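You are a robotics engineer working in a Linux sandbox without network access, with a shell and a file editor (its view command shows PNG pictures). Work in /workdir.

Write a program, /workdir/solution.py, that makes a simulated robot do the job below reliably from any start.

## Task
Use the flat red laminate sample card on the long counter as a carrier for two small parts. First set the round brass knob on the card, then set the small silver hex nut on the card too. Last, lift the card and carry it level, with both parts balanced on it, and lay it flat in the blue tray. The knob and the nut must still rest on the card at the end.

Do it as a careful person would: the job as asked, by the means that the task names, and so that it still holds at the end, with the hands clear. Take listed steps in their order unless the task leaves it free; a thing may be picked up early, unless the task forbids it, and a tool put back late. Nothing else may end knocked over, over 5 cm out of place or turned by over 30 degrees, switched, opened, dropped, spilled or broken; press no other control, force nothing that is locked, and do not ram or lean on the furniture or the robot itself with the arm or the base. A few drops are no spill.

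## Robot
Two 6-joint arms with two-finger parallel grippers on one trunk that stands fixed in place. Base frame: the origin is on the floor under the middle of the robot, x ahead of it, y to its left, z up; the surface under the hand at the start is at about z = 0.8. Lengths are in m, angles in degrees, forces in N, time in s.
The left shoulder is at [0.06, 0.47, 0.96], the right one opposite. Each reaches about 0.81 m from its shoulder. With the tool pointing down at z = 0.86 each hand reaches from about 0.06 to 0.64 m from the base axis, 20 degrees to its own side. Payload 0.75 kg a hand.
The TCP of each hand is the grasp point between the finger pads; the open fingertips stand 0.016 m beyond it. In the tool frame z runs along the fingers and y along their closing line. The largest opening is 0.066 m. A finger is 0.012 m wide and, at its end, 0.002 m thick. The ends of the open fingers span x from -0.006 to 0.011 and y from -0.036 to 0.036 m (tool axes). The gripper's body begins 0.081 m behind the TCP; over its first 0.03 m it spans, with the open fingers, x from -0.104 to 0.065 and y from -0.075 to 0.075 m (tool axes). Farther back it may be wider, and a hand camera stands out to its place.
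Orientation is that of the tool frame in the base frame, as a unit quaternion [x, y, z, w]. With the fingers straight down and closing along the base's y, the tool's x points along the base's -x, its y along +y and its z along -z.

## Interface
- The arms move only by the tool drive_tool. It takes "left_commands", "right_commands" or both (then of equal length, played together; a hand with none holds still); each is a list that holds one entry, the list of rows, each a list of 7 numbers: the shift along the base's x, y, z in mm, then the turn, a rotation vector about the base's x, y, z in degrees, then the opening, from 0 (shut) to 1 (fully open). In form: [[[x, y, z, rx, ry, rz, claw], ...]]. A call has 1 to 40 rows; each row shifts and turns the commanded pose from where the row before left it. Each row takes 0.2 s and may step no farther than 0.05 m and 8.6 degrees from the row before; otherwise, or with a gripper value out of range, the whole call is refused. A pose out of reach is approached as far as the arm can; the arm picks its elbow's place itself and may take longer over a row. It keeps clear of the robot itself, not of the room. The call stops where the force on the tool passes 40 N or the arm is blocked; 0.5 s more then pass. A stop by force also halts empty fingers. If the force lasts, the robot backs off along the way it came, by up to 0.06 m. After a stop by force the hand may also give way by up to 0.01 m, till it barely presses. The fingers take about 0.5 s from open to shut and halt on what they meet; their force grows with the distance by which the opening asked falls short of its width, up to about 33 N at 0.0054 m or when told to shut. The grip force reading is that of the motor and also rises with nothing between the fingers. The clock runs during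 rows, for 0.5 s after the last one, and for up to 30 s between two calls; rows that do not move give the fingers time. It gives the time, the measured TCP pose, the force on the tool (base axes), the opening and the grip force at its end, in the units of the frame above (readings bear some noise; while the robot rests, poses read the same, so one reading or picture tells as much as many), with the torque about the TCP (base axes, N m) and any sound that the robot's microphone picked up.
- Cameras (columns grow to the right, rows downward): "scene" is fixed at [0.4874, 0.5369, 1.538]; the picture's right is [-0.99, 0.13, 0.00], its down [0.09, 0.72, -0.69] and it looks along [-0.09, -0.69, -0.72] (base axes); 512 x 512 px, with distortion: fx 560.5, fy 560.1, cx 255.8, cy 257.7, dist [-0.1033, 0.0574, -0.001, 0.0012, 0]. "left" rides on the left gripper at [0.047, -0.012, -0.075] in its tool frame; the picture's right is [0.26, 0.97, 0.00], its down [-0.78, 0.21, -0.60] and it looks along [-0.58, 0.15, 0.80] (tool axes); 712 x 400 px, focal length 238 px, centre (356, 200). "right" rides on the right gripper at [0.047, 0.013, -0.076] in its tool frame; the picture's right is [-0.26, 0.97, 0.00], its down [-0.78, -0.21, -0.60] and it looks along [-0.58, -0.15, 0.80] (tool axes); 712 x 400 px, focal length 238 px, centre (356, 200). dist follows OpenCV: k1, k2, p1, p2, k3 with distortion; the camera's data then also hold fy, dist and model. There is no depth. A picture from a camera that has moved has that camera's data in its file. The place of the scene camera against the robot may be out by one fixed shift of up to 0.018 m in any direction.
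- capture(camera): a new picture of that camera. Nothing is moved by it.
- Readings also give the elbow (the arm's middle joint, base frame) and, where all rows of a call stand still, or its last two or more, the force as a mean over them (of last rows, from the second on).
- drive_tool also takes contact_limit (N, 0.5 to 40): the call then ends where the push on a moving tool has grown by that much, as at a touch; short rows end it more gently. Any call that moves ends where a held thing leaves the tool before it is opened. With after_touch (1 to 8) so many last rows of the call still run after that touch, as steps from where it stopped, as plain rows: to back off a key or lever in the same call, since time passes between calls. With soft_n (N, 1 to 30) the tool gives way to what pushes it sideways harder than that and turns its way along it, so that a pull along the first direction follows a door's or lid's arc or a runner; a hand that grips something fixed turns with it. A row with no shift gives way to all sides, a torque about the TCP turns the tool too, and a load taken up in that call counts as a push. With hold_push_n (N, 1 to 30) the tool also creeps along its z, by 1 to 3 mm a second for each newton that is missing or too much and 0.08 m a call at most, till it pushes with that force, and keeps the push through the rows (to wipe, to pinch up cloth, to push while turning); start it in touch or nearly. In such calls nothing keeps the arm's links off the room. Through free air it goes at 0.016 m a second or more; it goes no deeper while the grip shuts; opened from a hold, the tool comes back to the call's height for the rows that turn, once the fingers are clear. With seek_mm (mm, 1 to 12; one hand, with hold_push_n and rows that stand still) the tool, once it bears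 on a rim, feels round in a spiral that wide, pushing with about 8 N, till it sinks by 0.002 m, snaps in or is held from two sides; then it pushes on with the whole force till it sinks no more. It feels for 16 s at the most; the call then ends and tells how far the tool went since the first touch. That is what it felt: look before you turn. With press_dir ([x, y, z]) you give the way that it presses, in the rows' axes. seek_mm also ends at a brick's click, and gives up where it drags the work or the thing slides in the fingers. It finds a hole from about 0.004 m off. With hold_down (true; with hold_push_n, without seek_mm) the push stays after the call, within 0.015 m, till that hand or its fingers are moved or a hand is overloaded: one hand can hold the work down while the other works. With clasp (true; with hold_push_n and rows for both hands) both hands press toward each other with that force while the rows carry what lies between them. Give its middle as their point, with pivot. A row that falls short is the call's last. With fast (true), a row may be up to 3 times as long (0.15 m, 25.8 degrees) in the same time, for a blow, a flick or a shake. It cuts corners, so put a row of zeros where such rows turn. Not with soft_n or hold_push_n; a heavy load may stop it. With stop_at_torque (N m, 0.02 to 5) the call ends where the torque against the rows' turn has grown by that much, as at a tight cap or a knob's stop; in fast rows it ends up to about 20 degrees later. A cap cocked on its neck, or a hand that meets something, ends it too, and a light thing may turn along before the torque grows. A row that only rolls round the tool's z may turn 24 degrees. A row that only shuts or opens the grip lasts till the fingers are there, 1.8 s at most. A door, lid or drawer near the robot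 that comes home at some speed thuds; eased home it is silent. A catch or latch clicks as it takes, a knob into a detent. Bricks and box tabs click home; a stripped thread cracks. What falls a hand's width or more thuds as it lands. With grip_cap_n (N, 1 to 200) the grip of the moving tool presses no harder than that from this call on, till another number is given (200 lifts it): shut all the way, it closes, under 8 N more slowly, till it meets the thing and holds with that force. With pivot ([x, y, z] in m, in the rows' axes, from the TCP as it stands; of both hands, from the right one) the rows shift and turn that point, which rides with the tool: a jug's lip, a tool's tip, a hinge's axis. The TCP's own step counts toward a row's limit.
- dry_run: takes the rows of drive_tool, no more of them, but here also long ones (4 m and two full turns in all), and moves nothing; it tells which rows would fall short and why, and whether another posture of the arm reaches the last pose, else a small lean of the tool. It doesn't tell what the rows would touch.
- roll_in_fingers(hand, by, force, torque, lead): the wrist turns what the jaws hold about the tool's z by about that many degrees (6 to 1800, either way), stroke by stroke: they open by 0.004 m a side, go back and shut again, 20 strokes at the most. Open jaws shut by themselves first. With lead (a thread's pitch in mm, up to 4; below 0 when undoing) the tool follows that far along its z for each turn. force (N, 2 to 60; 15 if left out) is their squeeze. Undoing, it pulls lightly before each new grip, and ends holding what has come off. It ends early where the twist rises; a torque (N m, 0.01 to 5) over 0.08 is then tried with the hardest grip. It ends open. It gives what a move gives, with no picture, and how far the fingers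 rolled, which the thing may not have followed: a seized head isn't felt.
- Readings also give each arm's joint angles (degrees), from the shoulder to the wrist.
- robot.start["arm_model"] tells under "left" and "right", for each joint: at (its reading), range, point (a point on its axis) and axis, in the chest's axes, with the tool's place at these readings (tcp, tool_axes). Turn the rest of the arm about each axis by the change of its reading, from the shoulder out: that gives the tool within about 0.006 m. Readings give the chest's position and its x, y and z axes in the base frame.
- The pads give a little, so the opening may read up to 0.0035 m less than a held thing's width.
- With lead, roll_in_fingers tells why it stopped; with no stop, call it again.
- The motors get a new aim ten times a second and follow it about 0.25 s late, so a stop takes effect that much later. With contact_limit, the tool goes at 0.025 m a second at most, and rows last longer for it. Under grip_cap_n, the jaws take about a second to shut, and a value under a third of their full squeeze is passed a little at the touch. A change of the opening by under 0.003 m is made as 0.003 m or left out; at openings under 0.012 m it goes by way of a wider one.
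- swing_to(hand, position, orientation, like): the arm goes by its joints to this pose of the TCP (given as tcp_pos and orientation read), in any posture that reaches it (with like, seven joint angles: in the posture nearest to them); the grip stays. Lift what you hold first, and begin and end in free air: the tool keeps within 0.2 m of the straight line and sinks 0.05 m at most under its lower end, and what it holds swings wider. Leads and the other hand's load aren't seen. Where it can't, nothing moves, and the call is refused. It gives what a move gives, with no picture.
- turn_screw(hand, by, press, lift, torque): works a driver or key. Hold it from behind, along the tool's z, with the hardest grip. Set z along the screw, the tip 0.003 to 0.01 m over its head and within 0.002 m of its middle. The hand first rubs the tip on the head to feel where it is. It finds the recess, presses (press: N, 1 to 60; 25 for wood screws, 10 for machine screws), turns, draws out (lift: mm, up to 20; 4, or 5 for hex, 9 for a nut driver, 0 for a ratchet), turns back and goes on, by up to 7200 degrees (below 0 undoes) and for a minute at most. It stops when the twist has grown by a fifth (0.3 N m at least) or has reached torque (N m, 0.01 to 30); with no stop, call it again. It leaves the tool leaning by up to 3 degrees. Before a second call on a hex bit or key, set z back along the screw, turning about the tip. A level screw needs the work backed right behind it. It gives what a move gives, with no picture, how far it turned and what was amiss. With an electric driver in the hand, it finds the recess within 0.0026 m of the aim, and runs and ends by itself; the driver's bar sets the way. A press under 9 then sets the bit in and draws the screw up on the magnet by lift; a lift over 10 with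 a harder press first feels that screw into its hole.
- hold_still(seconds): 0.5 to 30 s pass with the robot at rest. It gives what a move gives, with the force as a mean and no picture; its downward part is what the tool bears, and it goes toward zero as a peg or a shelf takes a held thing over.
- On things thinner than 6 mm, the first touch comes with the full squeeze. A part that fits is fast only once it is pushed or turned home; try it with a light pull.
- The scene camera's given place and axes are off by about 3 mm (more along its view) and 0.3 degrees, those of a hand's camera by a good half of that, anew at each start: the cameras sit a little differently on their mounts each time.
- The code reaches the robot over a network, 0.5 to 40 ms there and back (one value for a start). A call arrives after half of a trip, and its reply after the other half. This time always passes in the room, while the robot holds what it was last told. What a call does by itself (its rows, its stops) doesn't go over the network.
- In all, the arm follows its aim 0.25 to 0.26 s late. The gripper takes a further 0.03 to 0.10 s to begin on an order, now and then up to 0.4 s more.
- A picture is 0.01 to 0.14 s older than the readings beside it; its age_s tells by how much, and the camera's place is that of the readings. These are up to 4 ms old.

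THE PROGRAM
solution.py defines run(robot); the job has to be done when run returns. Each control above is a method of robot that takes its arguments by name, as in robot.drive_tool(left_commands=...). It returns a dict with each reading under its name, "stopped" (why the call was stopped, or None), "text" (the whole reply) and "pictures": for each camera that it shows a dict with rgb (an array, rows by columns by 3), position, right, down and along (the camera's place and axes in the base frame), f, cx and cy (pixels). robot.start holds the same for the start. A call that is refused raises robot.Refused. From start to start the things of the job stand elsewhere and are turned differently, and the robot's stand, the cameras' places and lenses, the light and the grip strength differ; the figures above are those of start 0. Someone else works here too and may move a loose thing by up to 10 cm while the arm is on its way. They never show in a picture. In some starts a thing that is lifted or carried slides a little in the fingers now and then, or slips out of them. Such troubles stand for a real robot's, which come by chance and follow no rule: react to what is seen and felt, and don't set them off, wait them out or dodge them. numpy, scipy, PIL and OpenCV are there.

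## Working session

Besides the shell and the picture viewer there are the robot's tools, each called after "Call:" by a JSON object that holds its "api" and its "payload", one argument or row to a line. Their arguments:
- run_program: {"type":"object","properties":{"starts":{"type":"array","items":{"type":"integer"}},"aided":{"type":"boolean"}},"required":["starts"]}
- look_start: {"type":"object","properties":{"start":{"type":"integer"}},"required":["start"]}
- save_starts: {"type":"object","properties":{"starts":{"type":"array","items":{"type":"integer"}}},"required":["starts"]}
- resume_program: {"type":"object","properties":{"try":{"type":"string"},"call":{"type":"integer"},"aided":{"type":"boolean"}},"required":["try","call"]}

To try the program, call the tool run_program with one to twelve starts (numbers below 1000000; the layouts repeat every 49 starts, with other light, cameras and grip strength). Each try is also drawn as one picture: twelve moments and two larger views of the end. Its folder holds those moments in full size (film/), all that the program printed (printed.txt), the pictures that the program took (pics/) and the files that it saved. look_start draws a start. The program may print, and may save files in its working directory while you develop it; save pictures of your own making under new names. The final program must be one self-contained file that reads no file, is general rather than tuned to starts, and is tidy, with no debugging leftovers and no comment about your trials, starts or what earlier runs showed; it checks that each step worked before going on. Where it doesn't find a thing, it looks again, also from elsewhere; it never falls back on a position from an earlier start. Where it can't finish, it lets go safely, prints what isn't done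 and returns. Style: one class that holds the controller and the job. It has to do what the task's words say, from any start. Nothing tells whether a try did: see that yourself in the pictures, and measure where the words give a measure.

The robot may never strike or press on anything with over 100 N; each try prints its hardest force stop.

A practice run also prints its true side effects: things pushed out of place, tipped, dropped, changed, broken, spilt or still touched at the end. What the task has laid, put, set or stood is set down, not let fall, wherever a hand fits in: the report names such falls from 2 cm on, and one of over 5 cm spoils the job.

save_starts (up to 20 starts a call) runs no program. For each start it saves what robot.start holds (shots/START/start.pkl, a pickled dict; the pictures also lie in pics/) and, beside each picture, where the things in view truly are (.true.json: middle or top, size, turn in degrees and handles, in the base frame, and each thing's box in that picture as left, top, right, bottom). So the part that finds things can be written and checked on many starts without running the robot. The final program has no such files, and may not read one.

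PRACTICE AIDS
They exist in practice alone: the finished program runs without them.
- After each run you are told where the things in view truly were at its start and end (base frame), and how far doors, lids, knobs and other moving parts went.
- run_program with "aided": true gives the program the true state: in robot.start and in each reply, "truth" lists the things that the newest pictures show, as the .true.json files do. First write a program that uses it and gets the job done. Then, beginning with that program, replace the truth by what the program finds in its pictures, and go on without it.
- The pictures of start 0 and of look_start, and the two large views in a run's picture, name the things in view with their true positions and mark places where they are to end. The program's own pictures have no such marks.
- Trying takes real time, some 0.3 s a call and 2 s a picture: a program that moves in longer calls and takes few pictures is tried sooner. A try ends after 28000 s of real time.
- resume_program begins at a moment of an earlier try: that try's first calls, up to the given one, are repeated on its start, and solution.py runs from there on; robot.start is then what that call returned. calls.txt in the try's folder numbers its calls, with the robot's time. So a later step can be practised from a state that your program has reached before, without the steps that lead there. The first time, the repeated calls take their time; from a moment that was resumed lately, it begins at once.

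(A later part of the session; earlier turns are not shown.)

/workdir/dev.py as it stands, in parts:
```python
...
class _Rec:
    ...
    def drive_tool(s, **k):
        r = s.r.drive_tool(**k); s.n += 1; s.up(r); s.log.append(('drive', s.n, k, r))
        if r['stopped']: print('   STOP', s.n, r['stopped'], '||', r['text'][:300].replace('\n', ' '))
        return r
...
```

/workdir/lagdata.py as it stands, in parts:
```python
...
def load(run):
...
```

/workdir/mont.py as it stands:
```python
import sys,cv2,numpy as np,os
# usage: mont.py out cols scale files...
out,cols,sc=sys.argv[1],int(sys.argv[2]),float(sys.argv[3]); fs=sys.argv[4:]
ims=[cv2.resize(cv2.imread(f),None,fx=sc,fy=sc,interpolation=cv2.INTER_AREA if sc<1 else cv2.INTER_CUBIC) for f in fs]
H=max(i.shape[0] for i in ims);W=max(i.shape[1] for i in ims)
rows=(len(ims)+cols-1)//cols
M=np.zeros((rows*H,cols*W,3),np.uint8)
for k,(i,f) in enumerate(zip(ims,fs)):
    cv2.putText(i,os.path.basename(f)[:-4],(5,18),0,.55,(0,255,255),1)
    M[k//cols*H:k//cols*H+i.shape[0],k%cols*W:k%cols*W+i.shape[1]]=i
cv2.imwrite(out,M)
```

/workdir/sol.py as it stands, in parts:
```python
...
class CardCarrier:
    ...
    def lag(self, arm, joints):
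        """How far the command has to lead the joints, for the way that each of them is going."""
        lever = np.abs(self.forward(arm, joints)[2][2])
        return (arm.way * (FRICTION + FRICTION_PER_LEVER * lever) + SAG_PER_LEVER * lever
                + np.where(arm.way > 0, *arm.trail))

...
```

```bash
cd /workdir && grep -E "^  (5[7-9]|6[0-9]|7[0-5]) " runs/008_start0/printed.txt | cut -c1-170; cat runs/008_start0/calls.txt | sed -n '60,76p' | cut -c1-200; ls runs/008_start0/pics | head -40
```

```text
  57 see l nut ok=True [637.3  72.3] y-2 b0.800 s1.19 c0.50 x1.1 err[11.3  0.3] z[ 0.1  0.2 -0.7 -1.1 -1.5 -0.6]
  59 t87 l go [635.8  71.5 845. ][-59.7  45. ] e[-0.8  0.8 -3.4][ 0.  -0.4] F[ 1.   0.6 -8.5] w16.8 nut[623.  73. 843.]y-152t2
  60 t89 l go [579.4  46.8 845. ][-48.5  45. ] e[ 4.6 -3.1 11.8][-0.2  1.9] F[ 20.7 -12.8  -6.6] w16.8 nut[572.  45. 859.]y-141t2
  61 t91 l go [522.9  22.2 845. ][-37.4  45. ] e[-1.4 -2.6  2.4][-1.1  0.7] F[ 14.4 -15.5  -7.2] w16.8 nut[507.  20. 849.]y-131t2
  62 t93 l go [466.5  -2.5 845. ][-26.2  45. ] e[ 0.7 -2.8  3. ][-0.8  1.5] F[ 10.5 -13.   -7.1] w16.8 nut[452.  -5. 849.]y-120t1
  63 t94 l go [410.1 -27.1 845. ][-15.  45.] e[-1.3  4.6 -1.2][0. 1.] F[-6.3 17.2  3.9] w16.8 nut[394. -22. 844.]y-108t0
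  64 see l card ok=True [435.1 -24.7] y12 b0.800 s1.48 c0.73 x0.2 err[14.1 -0.7] z[ 0.1  0.2 -0.7 -0.8 -1.9 -0.3]
  65 t96 l go [407.7 -30.5 820. ][-15.  45.] e[ 1.5 -0.1 -0.4][-0.7  0.9] F[-6.9 15.6  5.1] w16.8 nut[395. -29. 820.]y-108t0
  66 t97 l go [407.7 -30.5 815. ][-15.  45.] e[ 1.4 -0.1  1.6][-0.3  0.8] F[-6.7 15.8  4.7] w16.8 nut[395. -29. 817.]y-108t0
  67 t98 l tc [407.7 -30.5 813. ][-15.  45.] e[ 0.6 -1.9  2.2][-0.1  0.7] F[-6.4 13.8  4.9] w16.8 nut[394. -31. 815.]y-108t1
  68 t99 l tc [407.7 -30.5 811. ][-15.  45.] e[-0.8 -3.2  2.4][-0.4  0.5] F[-4.   7.   5.1] w16.8 nut[392. -33. 814.]y-108t1
  69 t100 l tc [407.7 -30.5 809. ][-15.  45.] e[-0.2 -1.9  3.2][-0.   0.4] F[-1.3  0.7  4. ] w16.8 nut[393. -31. 812.]y-108t1
  71 t105 l go [407.7 -30.5 842.2][-15.  45.] e[-0.2  0.  -1.5][0.5 0.1] F[ 0.   1.7 -9.1] w29.7 
  72 t107 l go [324.5  -8.2 951.7][-15.  45.] e[ 2.3 -3.2  4.9][-0.   0.6] F[  6.8 -19.   -3.1] w29.7 
  73 t110 l go [ 120.  220. 1020.][-70.   0.] e[-0.3 -2.6  6.9][0.4 0.2] F[  3.7 -12.9   3.1] w29.7 
  74 t114 r go [411.3 -29.7 969.5][12. 15.] e[ 1.7  0.3 -5.8][0.6 0.9] F[-16.6 -21.7  -8.9] w65.9 
  75 t115 r go [421.1 -27.7 899.7][12. 15.] e[-3.5 -3.5 -5.9][ 0.1 -0.5] F[4.  5.9 6.8] w65.9 
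60 88.7 s drive_tool
61 90.7 s drive_tool
62 92.6 s drive_tool
63 94.5 s drive_tool
64 94.5 s capture
65 96.2 s drive_tool
66 97.3 s drive_tool
67 98.2 s drive_tool
68 99.1 s drive_tool
69 100.0 s drive_tool
70 103.2 s drive_tool
71 105.3 s drive_tool
72 107.4 s drive_tool
73 110.4 s drive_tool
74 113.5 s drive_tool
75 115.0 s drive_tool
76 115.0 s capture
000_left.json
000_left.png
000_right.json
000_right.png
000_scene.json
000_scene.png
004_scene.json
004_scene.png
008_right.json
008_right.png
010_scene.json
010_scene.png
013_left.json
013_left.png
020_left.json
020_left.png
022_left.json
022_left.png
026_left.json
026_left.png
034_left.json
034_left.png
052_left.json
052_left.png
058_left.json
058_left.png
060_left.json
060_left.png
070_left.json
070_left.png
079_left.json
079_left.png
094_right.json
094_right.png
098_scene.json
098_scene.png
101_right.json
101_right.png
108_left.json
108_left.png
```

```bash
cd /workdir && python3 mont.py /tmp/m.png 2 1 runs/008_start0/pics/070_left.png runs/008_start0/pics/079_left.png runs/008_start0/pics/094_right.png runs/008_start0/pics/108_left.png; python3 - <<'EOF'
import pickle
st,log=pickle.load(open('/workdir/runs/008_start0/log.pkl','rb'))
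for k,n,a,r in log:
    if k=='drive' and 66<=n<=73:
        t={x['name']:x for x in r.get('truth') or []}
        print(n,r['left_width'],r['left_finger_force'],r['left_tcp_pos'],t.get('hex nut',{}).get('centre'),t.get('hex nut',{}).get('tilt'))
        if n==70: print(a); print(r['text'])
EOF
```

```text
66 0.0168 32.9 [0.4032, -0.0189, 0.8302] [0.395, -0.029, 0.817] 0
67 0.0168 32.7 [0.4024, -0.0207, 0.8288] [0.394, -0.031, 0.815] 1
68 0.0168 33.0 [0.4011, -0.0219, 0.827] [0.392, -0.033, 0.814] 1
69 0.0168 33.0 [0.4017, -0.0206, 0.8258] [0.393, -0.031, 0.812] 1
70 0.0297 0.0 [0.4026, -0.0187, 0.8251] [0.368, -0.017, 0.807] 25
{'left_commands': [[[0.0, 0.0, 0.0, 0.0, 0.0, 0.0, 0.22424242424242422], [0.0, 0.0, 0.0, 0.0, 0.0, 0.0, 0.2545454545454545], [0.0, 0.0, 0.0, 0.0, 0.0, 0.0, 0.2848484848484848], [0.0, 0.0, 0.0, 0.0, 0.0, 0.0, 0.3151515151515151], [0.0, 0.0, 0.0, 0.0, 0.0, 0.0, 0.34545454545454546], [0.0, 0.0, 0.0, 0.0, 0.0, 0.0, 0.37575757575757573], [0.0, 0.0, 0.0, 0.0, 0.0, 0.0, 0.406060606060606], [0.0, 0.0, 0.0, 0.0, 0.0, 0.0, 0.43636363636363634], [0.0, 0.0, 0.0, 0.0, 0.0, 0.0, 0.43636363636363634], [0.0, 0.0, 0.0, 0.0, 0.0, 0.0, 0.43636363636363634], [0.0, 0.0, 0.0, 0.0, 0.0, 0.0, 0.43636363636363634]]]}
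clock: 103.2
left_tcp_pos: [0.4026, -0.0187, 0.8251]
left_orientation: [0.103, 0.919, -0.032, 0.379]
left_ft_force: [0.2, -0.4, 5.0]
left_mean force: [-0.44, -0.34, 4.45]
left_wrist_torque: [0.15, 0.01, 0.21]
left_width: 0.0297
left_finger_force: 0.0
left_joint angles: [66.0, 44.7, 0.0, 78.5, -57.0, 43.1, 91.9]
left_elbow: [0.1629, 0.238, 1.1311]
right_tcp_pos: [0.1048, -0.2126, 1.0382]
right_orientation: [-0.557, 0.829, 0.034, -0.037]
right_ft_force: [0.2, -0.8, 0.2]
right_mean force: [-0.12, -0.63, -0.16]
right_wrist_torque: [-0.03, 0.0, -0.02]
right_width: 0.0659
right_finger_force: 0.1
right_joint angles: [75.8, -18.0, 0.0, 113.1, 5.7, 85.5, 7.6]
right_elbow: [0.0511, -0.505, 1.2641]
left joints allow a turn about the tool's z of: [260.0, -80.0]
chest position: [0.0001, -0.0, 0.9601]
chest axes: [[1.0, 0.0, 0.0], [0.0, 1.0, 0.0], [0.0, 0.0, 1.0]]
71 0.0297 0.1 [0.4012, -0.019, 0.8538] [0.368, -0.017, 0.807] 25
72 0.0297 0.1 [0.3205, -0.0001, 0.9689] [0.368, -0.017, 0.807] 25
73 0.0297 0.0 [0.1167, 0.2218, 1.0402] [0.368, -0.017, 0.807] 25
```

View /tmp/m.png

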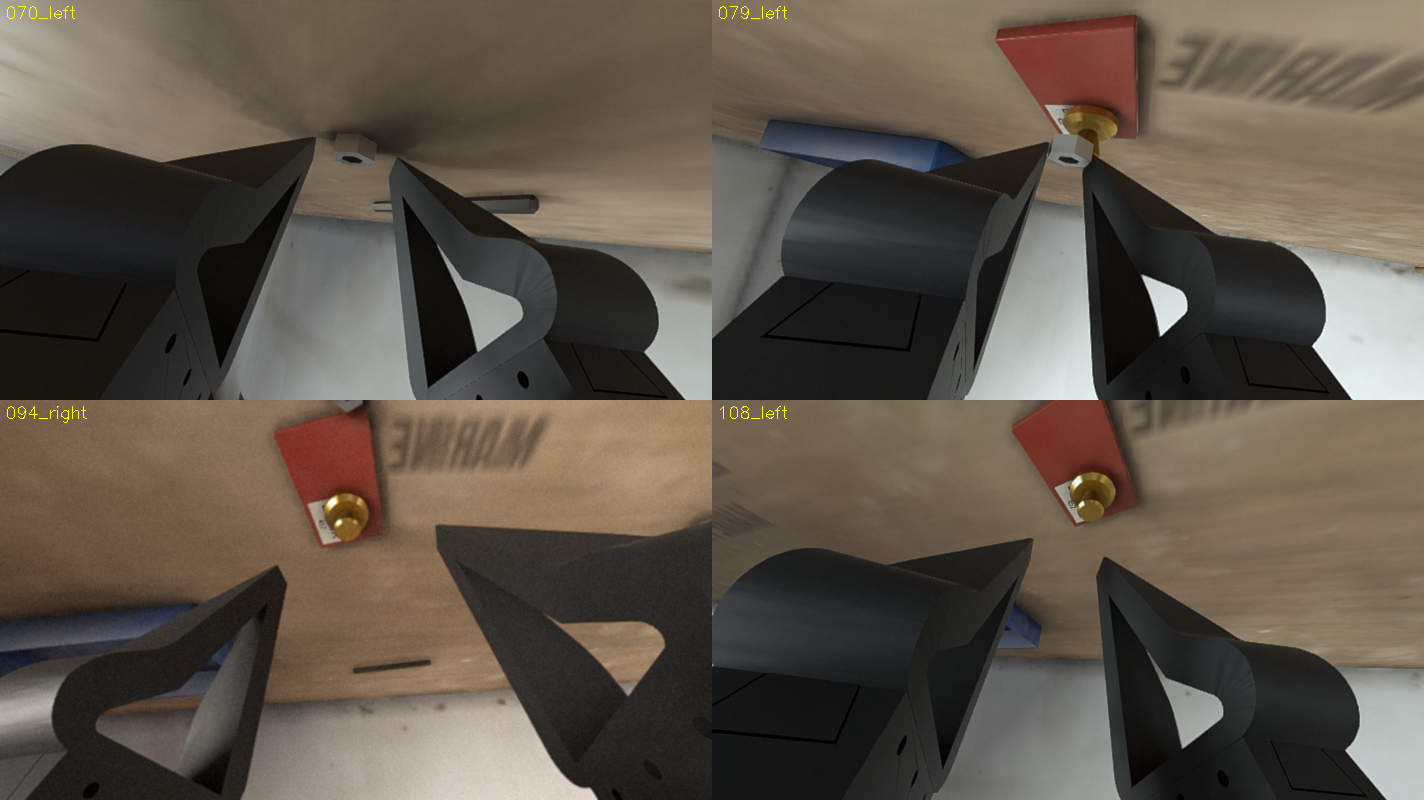

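```bash
cd /workdir && cat > solution.py <<'EOF'
import numpy as np
def run(robot):
    def show(tag,r):
        t={x['name']:x for x in r.get('truth') or []}
        print(tag,r['clock'],r['left_width'],r['left_finger_force'],r['left_tcp_pos'],t.get('hex nut',{}).get('centre'),t.get('hex nut',{}).get('tilt'),t.get('hex nut',{}).get('yaw'),r.get('stopped'))
    show('start',robot.start)
    for w in [0.0148,0.0168,0.0188,0.0208,0.0228,0.028]:
        show(w,robot.drive_tool(left_commands=[[[0,0,0,0,0,0,w/0.066]]]))
EOF
```

```text
(no output)
```

Call:
{"api": "resume_program", "payload": {
  "try": "008_start0",
  "call": 69,
  "aided": true
}}

```text
start 0: the program ran to its end; ended at 108 s after 6 calls; force stops 0; side effects: none; picture: runs/009_start0/film.png
truly, at the start (base frame, m): cabinet knob middle [0.406, 0.182, 0.813], turned -100.0 degrees; laminate sample middle [0.421, -0.024, 0.803], turned 12.0 degrees; hex nut middle [0.626, 0.072, 0.803], turned -150.0 degrees; parts tray middle [0.625, -0.299, 0.82], turned 95.0 degrees; disc sander switch middle [0.426, 0.38, 0.871], slid to -0.0 (shut 0.0, open 0.012); disc sander middle [0.423, 0.386, 0.856], turned -58.0 degrees; masonry bit middle [0.72, 0.049, 0.805], turned -82.0 degrees
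truly, at the end (base frame, m): cabinet knob middle [0.434, -0.019, 0.819], turned -103.0 degrees; laminate sample middle [0.421, -0.024, 0.803], turned 12.0 degrees; hex nut middle [0.392, -0.029, 0.809], turned -107.0 degrees; parts tray middle [0.625, -0.299, 0.82], turned 95.0 degrees; masonry bit middle [0.72, 0.049, 0.805], turned -82.0 degrees; disc sander switch middle [0.426, 0.38, 0.871], slid to -0.0 (shut 0.0, open 0.012); disc sander middle [0.423, 0.386, 0.856], turned -58.0 degrees
truly, parts that move: disc sander switch slides from 0 (shut) to 12 (open) mm: -0 at the start, -0 to -0 on the way, -0 at the end
start 100.0 0.0168 32.8 [0.4017, -0.0203, 0.8257] [0.393, -0.031, 0.812] 1 -108.0 None
0.0148 101.3 0.0172 14.4 [0.4019, -0.0187, 0.8251] [0.393, -0.029, 0.812] 1 -107.0 None
0.0168 102.4 0.0168 33.8 [0.402, -0.0185, 0.8251] [0.394, -0.029, 0.812] 1 -107.0 None
0.0188 104.1 0.0188 0.1 [0.4022, -0.0182, 0.8252] [0.392, -0.029, 0.809] 0 -107.0 None
0.0208 105.8 0.0218 0.1 [0.4024, -0.0177, 0.8253] [0.392, -0.029, 0.809] 0 -107.0 None
0.0228 106.9 0.0218 0.1 [0.4025, -0.0178, 0.8255] [0.392, -0.029, 0.809] 0 -107.0 None
0.028 108.2 0.0279 0.1 [0.4026, -0.0175, 0.8257] [0.392, -0.029, 0.809] 0 -107.0 None
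```

```bash
cd /workdir && cat > solution.py <<'EOF'
import numpy as np
def run(robot):
    def show(tag,r):
        t={x['name']:x for x in r.get('truth') or []}
        print(tag,r['clock'],r['left_width'],r['left_finger_force'],r['left_tcp_pos'],t.get('hex nut',{}).get('centre'),t.get('hex nut',{}).get('tilt'),t.get('hex nut',{}).get('yaw'),r.get('stopped'))
    show('start',robot.start)
    ws=[0.0148,0.0168,0.0188,0.0208,0.0228,0.0248,0.0268,0.0288,0.0288,0.0288,0.0288]
    show('ramp',robot.drive_tool(left_commands=[[[0,0,0,0,0,0,w/0.066] for w in ws]]))
EOF
```

```text
(no output)
```

Call:
{"api": "resume_program", "payload": {
  "try": "008_start0",
  "call": 69,
  "aided": true
}}

```text
start 0: the program ran to its end; ended at 103 s after 1 calls; force stops 0; side effects: nut doesn't lie flat; picture: runs/010_start0/film.png
truly, at the start (base frame, m): cabinet knob middle [0.406, 0.182, 0.813], turned -100.0 degrees; laminate sample middle [0.421, -0.024, 0.803], turned 12.0 degrees; hex nut middle [0.626, 0.072, 0.803], turned -150.0 degrees; parts tray middle [0.625, -0.299, 0.82], turned 95.0 degrees; disc sander switch middle [0.426, 0.38, 0.871], slid to -0.0 (shut 0.0, open 0.012); disc sander middle [0.423, 0.386, 0.856], turned -58.0 degrees; masonry bit middle [0.72, 0.049, 0.805], turned -82.0 degrees
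truly, at the end (base frame, m): cabinet knob middle [0.434, -0.019, 0.819], turned -103.0 degrees; laminate sample middle [0.421, -0.024, 0.803], turned 12.0 degrees; hex nut middle [0.368, -0.017, 0.807], turned -95.0 degrees; parts tray middle [0.625, -0.299, 0.82], turned 95.0 degrees; masonry bit middle [0.72, 0.049, 0.805], turned -82.0 degrees; disc sander middle [0.423, 0.386, 0.856], turned -58.0 degrees
truly, parts that move: disc sander switch slides from 0 (shut) to 12 (open) mm: -0 at the start, -0 to -0 on the way, -0 at the end
start 100.0 0.0168 32.8 [0.4017, -0.0203, 0.8257] [0.393, -0.031, 0.812] 1 -108.0 None
ramp 103.2 0.0297 0.0 [0.4025, -0.0187, 0.8252] [0.368, -0.017, 0.807] 25 -95.0 None
```

```bash
cd /workdir && cat > solution.py <<'EOF'
import numpy as np
def run(robot):
    def show(tag,r):
        t={x['name']:x for x in r.get('truth') or []}
        print(tag,r['clock'],r['left_width'],r['left_finger_force'],r['left_tcp_pos'],t.get('hex nut',{}).get('centre'),t.get('hex nut',{}).get('tilt'),t.get('hex nut',{}).get('yaw'),r.get('stopped'))
    def f(ws,**k): show(str(ws)+str(k),robot.drive_tool(left_commands=[[[0,0,0,0,0,0,w/0.066] for w in ws]],**k))
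    show('start',robot.start)
    f([0.028]*3)
    for cap in (200,12,8,5):
        f([0]*5,grip_cap_n=cap)
        f([0]*3)
        f([0.028]*3)
    f([0]*5,grip_cap_n=200)
    f([0.0148,0.0168,0.0188,0.0208,0.0228,0.0248,0.0268,0.0288,0.0288,0.0288,0.0288])
EOF
```

```text
(no output)
```

Call:
{"api": "resume_program", "payload": {
  "try": "008_start0",
  "call": 69,
  "aided": true
}}

```text
start 0: the program ran to its end; ended at 126 s after 15 calls; force stops 0; side effects: none; picture: runs/011_start0/film.png
truly, at the start (base frame, m): cabinet knob middle [0.406, 0.182, 0.813], turned -100.0 degrees; laminate sample middle [0.421, -0.024, 0.803], turned 12.0 degrees; hex nut middle [0.626, 0.072, 0.803], turned -150.0 degrees; parts tray middle [0.625, -0.299, 0.82], turned 95.0 degrees; disc sander switch middle [0.426, 0.38, 0.871], slid to -0.0 (shut 0.0, open 0.012); disc sander middle [0.423, 0.386, 0.856], turned -58.0 degrees; masonry bit middle [0.72, 0.049, 0.805], turned -82.0 degrees
truly, at the end (base frame, m): cabinet knob middle [0.434, -0.019, 0.819], turned -103.0 degrees; laminate sample middle [0.421, -0.024, 0.803], turned 12.0 degrees; hex nut middle [0.39, -0.028, 0.809], turned -125.0 degrees; parts tray middle [0.625, -0.299, 0.82], turned 95.0 degrees; masonry bit middle [0.72, 0.049, 0.805], turned -82.0 degrees; disc sander middle [0.423, 0.386, 0.856], turned -58.0 degrees
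truly, parts that move: disc sander switch slides from 0 (shut) to 12 (open) mm: -0 at the start, -0 to -0 on the way, -0 at the end
start 100.0 0.0168 32.8 [0.4017, -0.0203, 0.8257] [0.393, -0.031, 0.812] 1 -108.0 None
[0.028, 0.028, 0.028]{} 101.4 0.0279 0.0 [0.4019, -0.0188, 0.8252] [0.391, -0.032, 0.809] 0 -108.0 None
[0, 0, 0, 0, 0]{'grip_cap_n': 200} 103.1 0.0165 33.8 [0.4021, -0.0186, 0.825] [0.393, -0.029, 0.81] 1 -109.0 None
[0, 0, 0]{} 104.2 0.0165 32.9 [0.4022, -0.0187, 0.8249] [0.393, -0.029, 0.81] 1 -109.0 None
[0.028, 0.028, 0.028]{} 105.9 0.0286 0.0 [0.4023, -0.0185, 0.8251] [0.392, -0.029, 0.809] 0 -109.0 None
[0, 0, 0, 0, 0]{'grip_cap_n': 12} 108.5 0.015 9.9 [0.4031, -0.0184, 0.8256] [0.39, -0.028, 0.81] 0 -126.0 None
[0, 0, 0]{} 109.6 0.015 10.5 [0.403, -0.0183, 0.8254] [0.39, -0.028, 0.81] 0 -126.0 None
[0.028, 0.028, 0.028]{} 111.3 0.028 0.0 [0.4032, -0.018, 0.8255] [0.39, -0.028, 0.809] 0 -126.0 None
[0, 0, 0, 0, 0]{'grip_cap_n': 8} 113.8 0.0151 6.8 [0.4032, -0.018, 0.8255] [0.39, -0.028, 0.809] 0 -126.0 None
[0, 0, 0]{} 115.0 0.0151 6.6 [0.4032, -0.0181, 0.8255] [0.39, -0.028, 0.809] 0 -126.0 None
[0.028, 0.028, 0.028]{} 116.3 0.0281 0.0 [0.4031, -0.0177, 0.8256] [0.39, -0.028, 0.809] 0 -126.0 None
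[0, 0, 0, 0, 0]{'grip_cap_n': 5} 118.8 0.0151 6.6 [0.4028, -0.0178, 0.8254] [0.39, -0.028, 0.81] 0 -126.0 None
[0, 0, 0]{} 119.9 0.0151 6.3 [0.4029, -0.0179, 0.8255] [0.39, -0.028, 0.81] 0 -126.0 None
[0.028, 0.028, 0.028]{} 121.2 0.0281 0.1 [0.4029, -0.0179, 0.8255] [0.39, -0.028, 0.809] 0 -126.0 None
[0, 0, 0, 0, 0]{'grip_cap_n': 200} 122.9 0.0143 32.9 [0.4029, -0.0179, 0.8255] [0.39, -0.028, 0.81] 0 -126.0 None
[0.0148, 0.0168, 0.0188, 0.0208, 0.0228, 0.0248, 0.0268, 0.0288, 0.0288, 0.0288, 0.0288]{} 126.3 0.0272 0.1 [0.4032, -0.0178, 0.8257] [0.39, -0.028, 0.809] 0 -125.0 None
```

```bash
cd /workdir && grep -A22 "TAKE nut" runs/00[78]_*/printed.txt | grep -E "GRIP|see . nut" | cut -c1-190 | awk '/GRIP/{print prev; print} {prev=$0}' | sed 's/card\[.*nut\[/nut[/; s/runs.//; s/printed.txt//' | cut -c1-120; python3 - <<'EOF'
import cv2,numpy as np
a=cv2.imread('/workdir/runs/008_start0/pics/070_left.png')[110:190,300:410]
b=cv2.imread('/workdir/runs/008_start0/pics/079_left.png')[110:190,300:410]
c=cv2.imread('/workdir/runs/008_start0/pics/060_left.png')
import glob
print(sorted(glob.glob('/workdir/runs/007_start3/pics/*right.png')))
cv2.imwrite('/tmp/m.png',cv2.resize(np.hstack([a,b]),None,fx=6,fy=6,interpolation=cv2.INTER_CUBIC))
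EOF
```

```text
007_start3/-  117 see r nut ok=True [505.8  -7. ] y10 b0.800 s1.19 c0.99 x0.5 err[6.8 9. ] z[-0.1  0.3 -1.   2.1 -2.3  1
007_start3/-  GRIP w16.8 f26.9 nut[497. -15. 804.]y101t0
008_start0/-  57 see l nut ok=True [637.3  72.3] y-2 b0.800 s1.19 c0.50 x1.1 err[11.3  0.3] z[ 0.1  0.2 -0.7 -1.1 -1.5 -
008_start0/-  GRIP w16.8 f33.1 nut[629.  73. 804.]y-151t0
008_start0/-  102 see r nut ok=True [382.2 -21.1] y0 b0.800 s1.07 c0.34 x2.6 err[14.2 -4.1] z[ 0.5  0.2 -0.1 -5.  -2.8 -
008_start0/-  GRIP w0.0 f24.2 nut[368. -17. 807.]y-95t25
008_start1/-  50 see l nut ok=True [598.2  58.7] y10 b0.800 s1.17 c1.00 x0.1 err[ -4.8 -18.3] z[-0.5 -0.5 -0.7  5.  -0.1
008_start1/-  GRIP w33.7 f0.1 nut[621.  13. 804.]y162t0
008_start1/-  64 see l nut ok=True [617.2 -18.6] y11 b0.800 s1.16 c0.90 x0.1 err[ -6.8 -23.6] z[-0.6  0.  -0.9  6.4 -0.4
008_start1/-  GRIP w33.7 f0.1 nut[624.   5. 803.]y162t0
008_start1/-  76 see l nut ok=True [617.1 -19.7] y11 b0.800 s1.16 c0.88 x0.2 err[ -6.9 -24.7] z[-0.5  0.  -0.9  6.5 -0.3
008_start1/-  GRIP w33.7 f0.0 nut[624.   5. 803.]y162t0
008_start1/-  88 see l nut ok=True [617.4 -19.4] y13 b0.800 s1.16 c0.90 x0.1 err[ -6.6 -24.4] z[-0.5  0.  -0.9  6.5 -0.4
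008_start1/-  GRIP w33.7 f0.1 nut[624.   5. 803.]y162t0
008_start1/-  100 see l nut ok=True [617.9 -20.4] y12 b0.800 s1.16 c0.89 x0.1 err[ -6.1 -25.4] z[-0.5  0.  -0.9  6.5 -0.
008_start1/-  GRIP w33.7 f0.0 nut[624.   5. 803.]y162t0
008_start1/-  112 see l nut ok=True [617.4 -19.9] y12 b0.800 s1.16 c0.87 x0.1 err[ -6.6 -24.9] z[-0.5  0.1 -0.8  6.7 -0.
008_start1/-  GRIP w33.7 f0.1 nut[624.   5. 803.]y162t0
008_start1/-  124 see l nut ok=True [616.7 -18.3] y10 b0.800 s1.16 c0.96 x0.0 err[ -7.3 -23.3] z[-0.6  0.  -1.2  6.   0.
008_start1/-  GRIP w33.7 f0.1 nut[624.   5. 803.]y162t0
008_start1/-  136 see l nut ok=True [615.6 -19.4] y11 b0.800 s1.17 c0.89 x0.1 err[ -8.4 -24.4] z[-0.6  0.1 -1.3  6.3  0.
008_start1/-  GRIP w33.7 f0.1 nut[624.   5. 803.]y162t0
008_start1/-  148 see l nut ok=True [616.5 -20.6] y12 b0.800 s1.17 c0.90 x0.2 err[ -7.5 -25.6] z[-0.6  0.2 -1.3  6.5  0.
008_start1/-  GRIP w33.7 f0.0 nut[624.   5. 803.]y162t0
008_start1/-  160 see l nut ok=True [617.5 -18.2] y10 b0.800 s1.16 c0.99 x0.2 err[ -6.5 -23.2] z[-0.6  0.2 -1.3  5.9  0.
008_start1/-  GRIP w33.7 f0.0 nut[624.   5. 803.]y162t0
008_start1/-  172 see l nut ok=True [616.2 -19.4] y11 b0.800 s1.17 c0.93 x0.2 err[ -7.8 -24.4] z[-0.6  0.3 -1.5  6.4  0.
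008_start1/-  GRIP w33.7 f0.0 nut[624.   5. 803.]y162t0
008_start1/-  184 see l nut ok=True [617.6 -19.3] y10 b0.800 s1.16 c0.97 x0.0 err[ -6.4 -24.3] z[-0.6  0.2 -1.6  6.   0.
008_start1/-  GRIP w33.7 f0.1 nut[624.   5. 803.]y162t0
008_start1/-  196 see l nut ok=True [616.2 -19.6] y11 b0.800 s1.16 c0.91 x0.2 err[ -7.8 -24.6] z[-0.6  0.4 -1.7  6.5  0.
008_start1/-  GRIP w33.7 f0.0 nut[624.   5. 803.]y162t0
008_start1/-  208 see l nut ok=True [617.2 -20.5] y12 b0.800 s1.16 c0.88 x0.1 err[ -6.8 -25.5] z[-0.7  0.5 -1.6  6.7  0.
008_start1/-  GRIP w33.7 f0.0 nut[624.   5. 803.]y162t0
008_start1/-  220 see l nut ok=True [617.5 -19.6] y11 b0.800 s1.16 c0.87 x0.2 err[ -6.5 -24.6] z[-0.6  0.4 -1.6  6.5  0.
008_start1/-  GRIP w33.7 f0.2 nut[624.   5. 803.]y162t0
008_start1/-  GRIP w33.7 f0.2 nut[624.   5. 803.]y162t0
008_start10/-  GRIP w33.8 f0.1 nut[546.   3. 803.]y-76t0
008_start10/-  72 see l nut ok=True [539.1   4. ] y14 b0.800 s1.15 c1.00 x0.0 err[-6.9  1. ] z[ 0.3 -0.   0.1 -1.2  2.8 
008_start10/-  GRIP w16.7 f33.0 nut[547.   4. 804.]y-75t0
008_start15/-  82 see l nut ok=True [470.8 101.5] y4 b0.800 s1.19 c0.34 x0.2 err[-1.2  2.5] z[-0.  -0.4  0.   0.6  0.7 -
008_start15/-  GRIP w16.9 f27.9 nut[471.  99. 804.]y-153t0
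008_start18/-  84 see r nut ok=True [517.  -42.5] y27 b0.800 s1.20 c1.00 x0.1 err[ 2.  -9.5] z[ 0.5  0.2 -0.1 -4.5  1.3 
008_start18/-  GRIP w16.9 f27.7 nut[518. -35. 804.]y-64t0
008_start19/-  97 see r nut ok=True [497.3 -78.8] y-5 b0.800 s1.16 c0.99 x0.2 err[-7.7 -3.8] z[ 0.2 -0.  -0.1 -2.3  3.1 
008_start19/-  GRIP w17.0 f29.9 nut[505. -76. 804.]y-37t0
008_start2/-  87 see r nut ok=True [597.6 -72.5] y-19 b0.800 s1.19 c1.00 x0.1 err[-7.4  6.5] z[-0.2 -0.2 -0.   1.7  1.4 
008_start2/-  GRIP w16.8 f29.8 nut[609. -83. 804.]y71t0
008_start21/-  60 see r nut ok=True [580.3 -55.1] y-21 b0.800 s1.10 c1.00 x0.5 err[ 7.3 -2.1] z[ 0.1 -0.  -0.1 -0.5 -1.6
008_start21/-  GRIP w17.0 f26.4 nut[578. -58. 804.]y-172t0
008_start23/-  88 see l nut ok=True [660.4 112.6] y-25 b0.800 s1.16 c0.80 x0.1 err[-0.6 -6.4] z[-0.2  0.1 -0.7  1.7  0.8
008_start23/-  GRIP w17.0 f21.7 nut[664. 125. 804.]y126t0
008_start25/-  118 see l nut ok=True [620.2 122.3] y27 b0.800 s1.18 c0.99 x0.2 err[ 1.2 -5.7] z[-0.4  0.1 -0.2  1.8 -0.3
008_start25/-  GRIP w0.0 f22.6 nut[619. 128. 803.]y-4t0
008_start25/-  148 see l nut ok=True [619.4 124. ] y25 b0.800 s1.20 c0.97 x0.1 err[ 0.4 -4. ] z[-0.5  0.  -0.4  1.8  0.5
008_start25/-  GRIP w0.0 f22.7 nut[619. 128. 803.]y-4t0
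008_start25/-  177 see l nut ok=True [619.2 122.5] y26 b0.800 s1.18 c1.00 x0.1 err[ 0.2 -5.5] z[-0.5  0.1 -0.4  2.6  0.3
008_start25/-  GRIP w16.9 f28.7 nut[619. 129. 804.]y-4t0
008_start9/-  84 see r nut ok=True [585.6 -65.7] y17 b0.800 s1.15 c1.00 x0.0 err[15.6 -8.7] z[ 0.3  0.3 -0.5 -3.5 -2.7  
008_start9/-  GRIP w0.0 f25.1 nut[570. -57. 803.]y166t0
008_start9/-  109 see r nut ok=True [584.5 -65. ] y15 b0.800 s1.03 c1.00 x0.0 err[14.5 -8. ] z[ 0.3  0.3 -0.5 -3.  -2.7 
008_start9/-  GRIP w16.8 f29.9 nut[570. -56. 804.]y166t0
['/workdir/runs/007_start3/pics/000_right.png', '/workdir/runs/007_start3/pics/008_right.png', '/workdir/runs/007_start3/pics/013_right.png', '/workdir/runs/007_start3/pics/020_right.png', '/workdir/runs/007_start3/pics/022_right.png', '/workdir/runs/007_start3/pics/025_right.png', '/workdir/runs/007_start3/pics/038_right.png', '/workdir/runs/007_start3/pics/044_right.png', '/workdir/runs/007_start3/pics/046_right.png', '/workdir/runs/007_start3/pics/050_right.png', '/workdir/runs/007_start3/pics/062_right.png', '/workdir/runs/007_start3/pics/068_right.png', '/workdir/runs/007_start3/pics/070_right.png', '/workdir/runs/007_start3/pics/074_right.png', '/workdir/runs/007_start3/pics/078_right.png', '/workdir/runs/007_start3/pics/089_right.png', '/workdir/runs/007_start3/pics/095_right.png', '/workdir/runs/007_start3/pics/098_right.png', '/workdir/runs/007_start3/pics/101_right.png', '/workdir/runs/007_start3/pics/109_right.png', '/workdir/runs/007_start3/pics/124_right.png', '/workdir/runs/007_start3/pics/130_right.png', '/workdir/runs/007_start3/pics/132_right.png', '/workdir/runs/007_start3/pics/141_right.png', '/workdir/runs/007_start3/pics/147_right.png', '/workdir/runs/007_start3/pics/161_right.png', '/workdir/runs/007_start3/pics/164_right.png',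 '/workdir/runs/007_start3/pics/173_right.png', '/workdir/runs/007_start3/pics/195_right.png']
```

View /tmp/m.png

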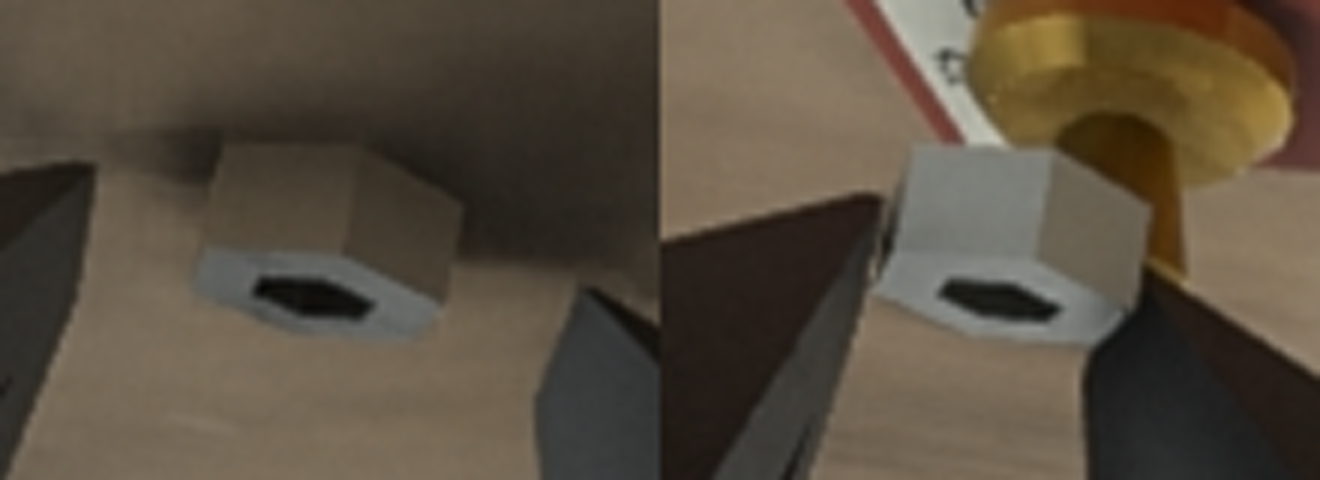

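```bash
cd /workdir && cat > lagfit.py <<'EOF'
import pickle,numpy as np
np.set_printoptions(precision=2,suppress=True,linewidth=220,floatmode='fixed',sign='+')
A=pickle.load(open('/workdir/lag.pkl','rb'))
D=np.degrees
for j in range(6):
    print('joint',j)
    for run,rows in A.items():
      for h in ('left','right'):
        R=[r for r in rows if r['hand']==h and r['move'] and r['move']['free'] and not r['stopped']]
        R=[r for r in R if abs(D(r['q']-r['q0'])[j])>0.3 and np.sign((r['q']-r['q0'])[j])==r['move']['way'][j] and r['move']['pose'][2]<1.0]
        if len(R)<20: continue
        w=np.array([r['move']['way'][j] for r in R]); L=np.array([r['lever'][j] for r in R]); y=np.array([D(r['qc']-r['q'])[j] for r in R])
        X=np.c_[w,np.ones(len(w))]
        c,*_=np.linalg.lstsq(X,y,rcond=None); res=y-X@c
        X2=np.c_[w,np.ones(len(w)),w*(np.abs(L)-np.abs(L).mean()),L-L.mean()]
        c2,*_=np.linalg.lstsq(X2,y,rcond=None); res2=y-X2@c2
        if j in(1,2,4): print('  ',run,h,len(R),c,'sd %.2f'%res.std(),c2,'sd %.2f'%res2.std(),'L %.2f'%L.mean())
        else: print('  ',c,'%.2f'%res.std(),end='')
    print()
EOF
python3 lagfit.py
```

```text
joint 0
   [+0.13 +0.16] 0.16   [+0.14 +0.27] 0.18   [+0.07 +0.14] 0.13   [+0.15 +0.34] 0.16   [+0.10 +0.24] 0.20   [+0.13 +0.21] 0.16   [+0.13 +0.06] 0.44   [+0.17 +0.08] 0.17   [+0.12 +0.25] 0.12   [+0.15 +0.40] 0.16   [+0.11 +0.33] 0.17   [+0.18 +0.41] 0.21   [+0.15 +0.45] 0.08   [+0.12 +0.52] 0.14
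joint 1
   007_start3 right 78 [+1.20 -0.20] sd 0.22 [+1.22 -0.23 +1.89 +0.96] sd 0.16 L -0.53
   008_start0 left 49 [+1.34 -0.68] sd 0.35 [+1.33 -0.68 +1.03 +3.76] sd 0.26 L -0.57
   008_start0 right 29 [+1.16 -0.13] sd 0.16 [+1.16 -0.12 +3.83 -0.43] sd 0.14 L -0.53
   008_start1 left 120 [+1.25 -0.98] sd 0.52 [+1.28 -1.00 +1.38 +4.02] sd 0.49 L -0.58
   008_start10 right 41 [+1.26 -0.41] sd 0.26 [+1.27 -0.41 -0.35 +1.43] sd 0.25 L -0.51
   008_start15 left 36 [+1.30 -0.24] sd 0.32 [+1.29 -0.23 -0.10 +1.84] sd 0.30 L -0.54
   008_start18 left 23 [+1.22 -0.27] sd 0.24 [+1.22 -0.28 -0.86 +0.87] sd 0.23 L -0.54
   008_start18 right 31 [+1.36 -0.58] sd 0.21 [+1.36 -0.58 -0.09 +0.93] sd 0.21 L -0.56
   008_start19 left 37 [+1.18 -0.26] sd 0.61 [+1.26 -0.30 +1.80 +5.32] sd 0.50 L -0.55
   008_start19 right 31 [+1.16 +0.03] sd 0.41 [+1.23 -0.01 +2.18 +4.41] sd 0.23 L -0.44
   008_start2 right 45 [+1.16 -0.43] sd 0.31 [+1.21 -0.45 +1.26 +3.38] sd 0.18 L -0.56
   008_start21 right 30 [+1.15 -1.06] sd 0.61 [+1.14 -1.06 +0.05 -0.89] sd 0.61 L -0.57
   008_start23 left 44 [+1.17 -0.66] sd 0.43 [+1.17 -0.67 +1.91 +0.42] sd 0.42 L -0.54
   008_start25 left 72 [+1.22 -0.56] sd 0.32 [+1.22 -0.56 +0.64 +0.76] sd 0.32 L -0.56
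   008_start25 right 25 [+1.23 -0.55] sd 0.24 [+1.26 -0.56 +1.19 +2.58] sd 0.23 L -0.55
   008_start44 left 41 [+1.32 -0.63] sd 0.63 [+1.31 -0.62 +5.36 -1.03] sd 0.62 L -0.55
   008_start44 right 24 [+1.20 -1.11] sd 0.21 [+1.18 -1.11 +2.86 -8.17] sd 0.14 L -0.55
   008_start9 right 69 [+1.21 -0.66] sd 0.31 [+1.22 -0.68 +1.53 +0.27] sd 0.28 L -0.53

joint 2
   007_start3 right 71 [+0.52 -1.43] sd 0.59 [+0.41 -1.43 +1.33 +8.58] sd 0.54 L -0.33
   008_start0 left 39 [+0.37 -0.21] sd 0.55 [+0.37 -0.22 -5.98 -2.61] sd 0.52 L -0.36
   008_start0 right 28 [+0.26 -1.21] sd 0.35 [ +0.32  -1.19  -1.66 -12.72] sd 0.17 L -0.34
   008_start1 left 120 [+0.52 +0.23] sd 0.82 [+0.53 +0.23 +0.91 +2.15] sd 0.82 L -0.37
   008_start10 right 45 [+0.23 -0.49] sd 0.77 [+0.23 -0.50 -1.64 -0.93] sd 0.77 L -0.30
   008_start15 left 38 [+0.45 -1.23] sd 0.67 [ +0.37  -1.23  +1.66 +11.70] sd 0.63 L -0.32
   008_start18 left 26 [+0.33 -0.98] sd 0.45 [+0.31 -0.99 -3.57 +9.21] sd 0.43 L -0.31
   008_start18 right 24 [+0.22 -1.03] sd 0.42 [+0.32 -0.99 +1.40 -8.90] sd 0.38 L -0.34
   008_start19 left 34 [+0.77 -0.13] sd 0.58 [+0.78 -0.13 +1.92 -2.26] sd 0.57 L -0.36
   008_start19 right 27 [+0.23 -0.41] sd 0.41 [+0.19 -0.44 -4.51 +4.91] sd 0.33 L -0.29
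   008_start2 right 42 [+0.22 -0.90] sd 0.37 [+0.19 -0.90 +0.10 +1.48] sd 0.36 L -0.35
   008_start21 right 30 [+0.34 -0.00] sd 1.02 [ +0.18  +0.02  +2.47 +27.40] sd 0.56 L -0.34
   008_start23 left 39 [+0.51 -0.24] sd 0.84 [+0.49 -0.24 -1.71 +9.38] sd 0.75 L -0.32
   008_start25 left 69 [+0.49 -1.10] sd 0.71 [+0.46 -1.09 +1.79 +5.12] sd 0.70 L -0.35
   008_start25 right 32 [+0.22 -0.73] sd 0.53 [ +0.11  -0.77 -10.70 +19.57] sd 0.45 L -0.32
   008_start44 left 40 [+0.29 -0.34] sd 1.05 [ +0.56  -0.12 +25.60 -51.01] sd 1.01 L -0.34
   008_start44 right 20 [+0.22 +0.14] sd 0.39 [ +0.27  +0.16 -21.03 +55.93] sd 0.34 L -0.35
   008_start9 right 59 [+0.45 -0.63] sd 0.70 [+0.34 -0.65 -0.33 +8.89] sd 0.58 L -0.33

joint 3
   [+0.10 -0.72] 0.47   [+0.26 -0.95] 0.93   [+0.38 -0.34] 0.35   [+0.32 -0.45] 0.64   [-0.00 -0.62] 0.50   [+0.08 -0.37] 0.60   [+0.01 -0.11] 0.53   [+0.05 -0.08] 0.75   [+0.04 +0.36] 0.49   [+0.13 -0.26] 0.80   [+0.28 -0.80] 0.36   [+0.18 -0.78] 0.78   [+0.01 -0.78] 0.60   [+0.10 -0.81] 0.43   [+0.13 -1.09] 0.16   [+0.22 -0.92] 0.69
joint 4
   007_start3 right 77 [+0.08 +0.66] sd 0.56 [+0.08 +0.66 -0.44 -6.74] sd 0.54 L -0.04
   008_start0 left 38 [+0.35 -0.26] sd 0.87 [+0.34 -0.29 -9.79 +5.82] sd 0.82 L -0.06
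   008_start0 right 28 [+0.18 +0.57] sd 0.29 [+0.14 +0.57 +0.71 +8.38] sd 0.22 L -0.05
   008_start1 left 103 [+0.36 -1.24] sd 1.09 [+0.37 -1.24 +0.35 +2.80] sd 1.09 L -0.06
   008_start10 right 47 [+0.09 +0.10] sd 0.44 [+0.09 +0.10 +1.76 -0.80] sd 0.44 L -0.02
   008_start15 left 39 [+0.25 +0.49] sd 0.59 [ +0.24  +0.49  -3.91 -23.17] sd 0.51 L -0.03
   008_start15 right 20 [+0.03 +0.80] sd 0.33 [ +0.09  +0.83  -8.11 +25.03] sd 0.25 L -0.02
   008_start18 left 26 [+0.18 +0.43] sd 0.33 [ +0.19  +0.43  +2.62 -20.30] sd 0.30 L -0.02
   008_start18 right 27 [+0.10 +0.51] sd 0.34 [+0.10 +0.51 +0.38 +3.56] sd 0.33 L -0.05
   008_start19 left 36 [+0.22 -0.48] sd 0.82 [+0.19 -0.46 -4.56 -7.38] sd 0.79 L -0.07
   008_start19 right 28 [+0.11 -0.24] sd 0.44 [ +0.10  -0.24 -10.05 -40.22] sd 0.22 L -0.03
   008_start2 right 40 [+0.10 +0.45] sd 0.31 [+0.10 +0.45 +0.46 +0.30] sd 0.31 L -0.05
   008_start21 right 32 [+0.13 -0.83] sd 1.18 [ +0.11  -0.83  -0.05 -32.36] sd 0.43 L -0.05
   008_start23 left 43 [+0.44 -0.72] sd 0.96 [ +0.43  -0.72  -3.15 -10.51] sd 0.90 L -0.02
   008_start25 left 72 [+0.32 +0.20] sd 0.78 [ +0.32  +0.20  -5.97 -11.68] sd 0.70 L -0.06
   008_start25 right 31 [+0.16 -0.35] sd 0.52 [ +0.13  -0.34 -21.85 -41.70] sd 0.43 L -0.02
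   008_start44 left 33 [+0.03 -0.64] sd 1.31 [  -0.21   -0.60   +9.18 -231.56] sd 0.81 L -0.04
   008_start44 right 20 [+0.16 -1.21] sd 0.54 [ +0.04  -1.22 -10.10 -65.29] sd 0.23 L -0.04
   008_start9 right 63 [+0.15 -0.52] sd 0.84 [ +0.16  -0.52  +3.93 -14.38] sd 0.58 L -0.04

joint 5
   [+0.12 +0.42] 0.49   [+0.21 +0.87] 0.85   [+0.45 +0.26] 0.32   [+0.23 +0.48] 0.77   [+0.04 +0.52] 0.42   [+0.17 +0.47] 0.44   [+0.03 +0.05] 0.29   [+0.06 -0.03] 0.52   [+0.28 +0.23] 0.57   [+0.12 -0.09] 0.50   [+0.06 +0.38] 0.72   [+0.36 +0.41] 0.55   [+0.21 +0.75] 0.72   [+0.10 +0.61] 0.53   [+0.35 +0.96] 0.37   [+0.15 +0.51] 0.34   [+0.25 +0.71] 0.28   [+0.16 +0.90] 0.67
```

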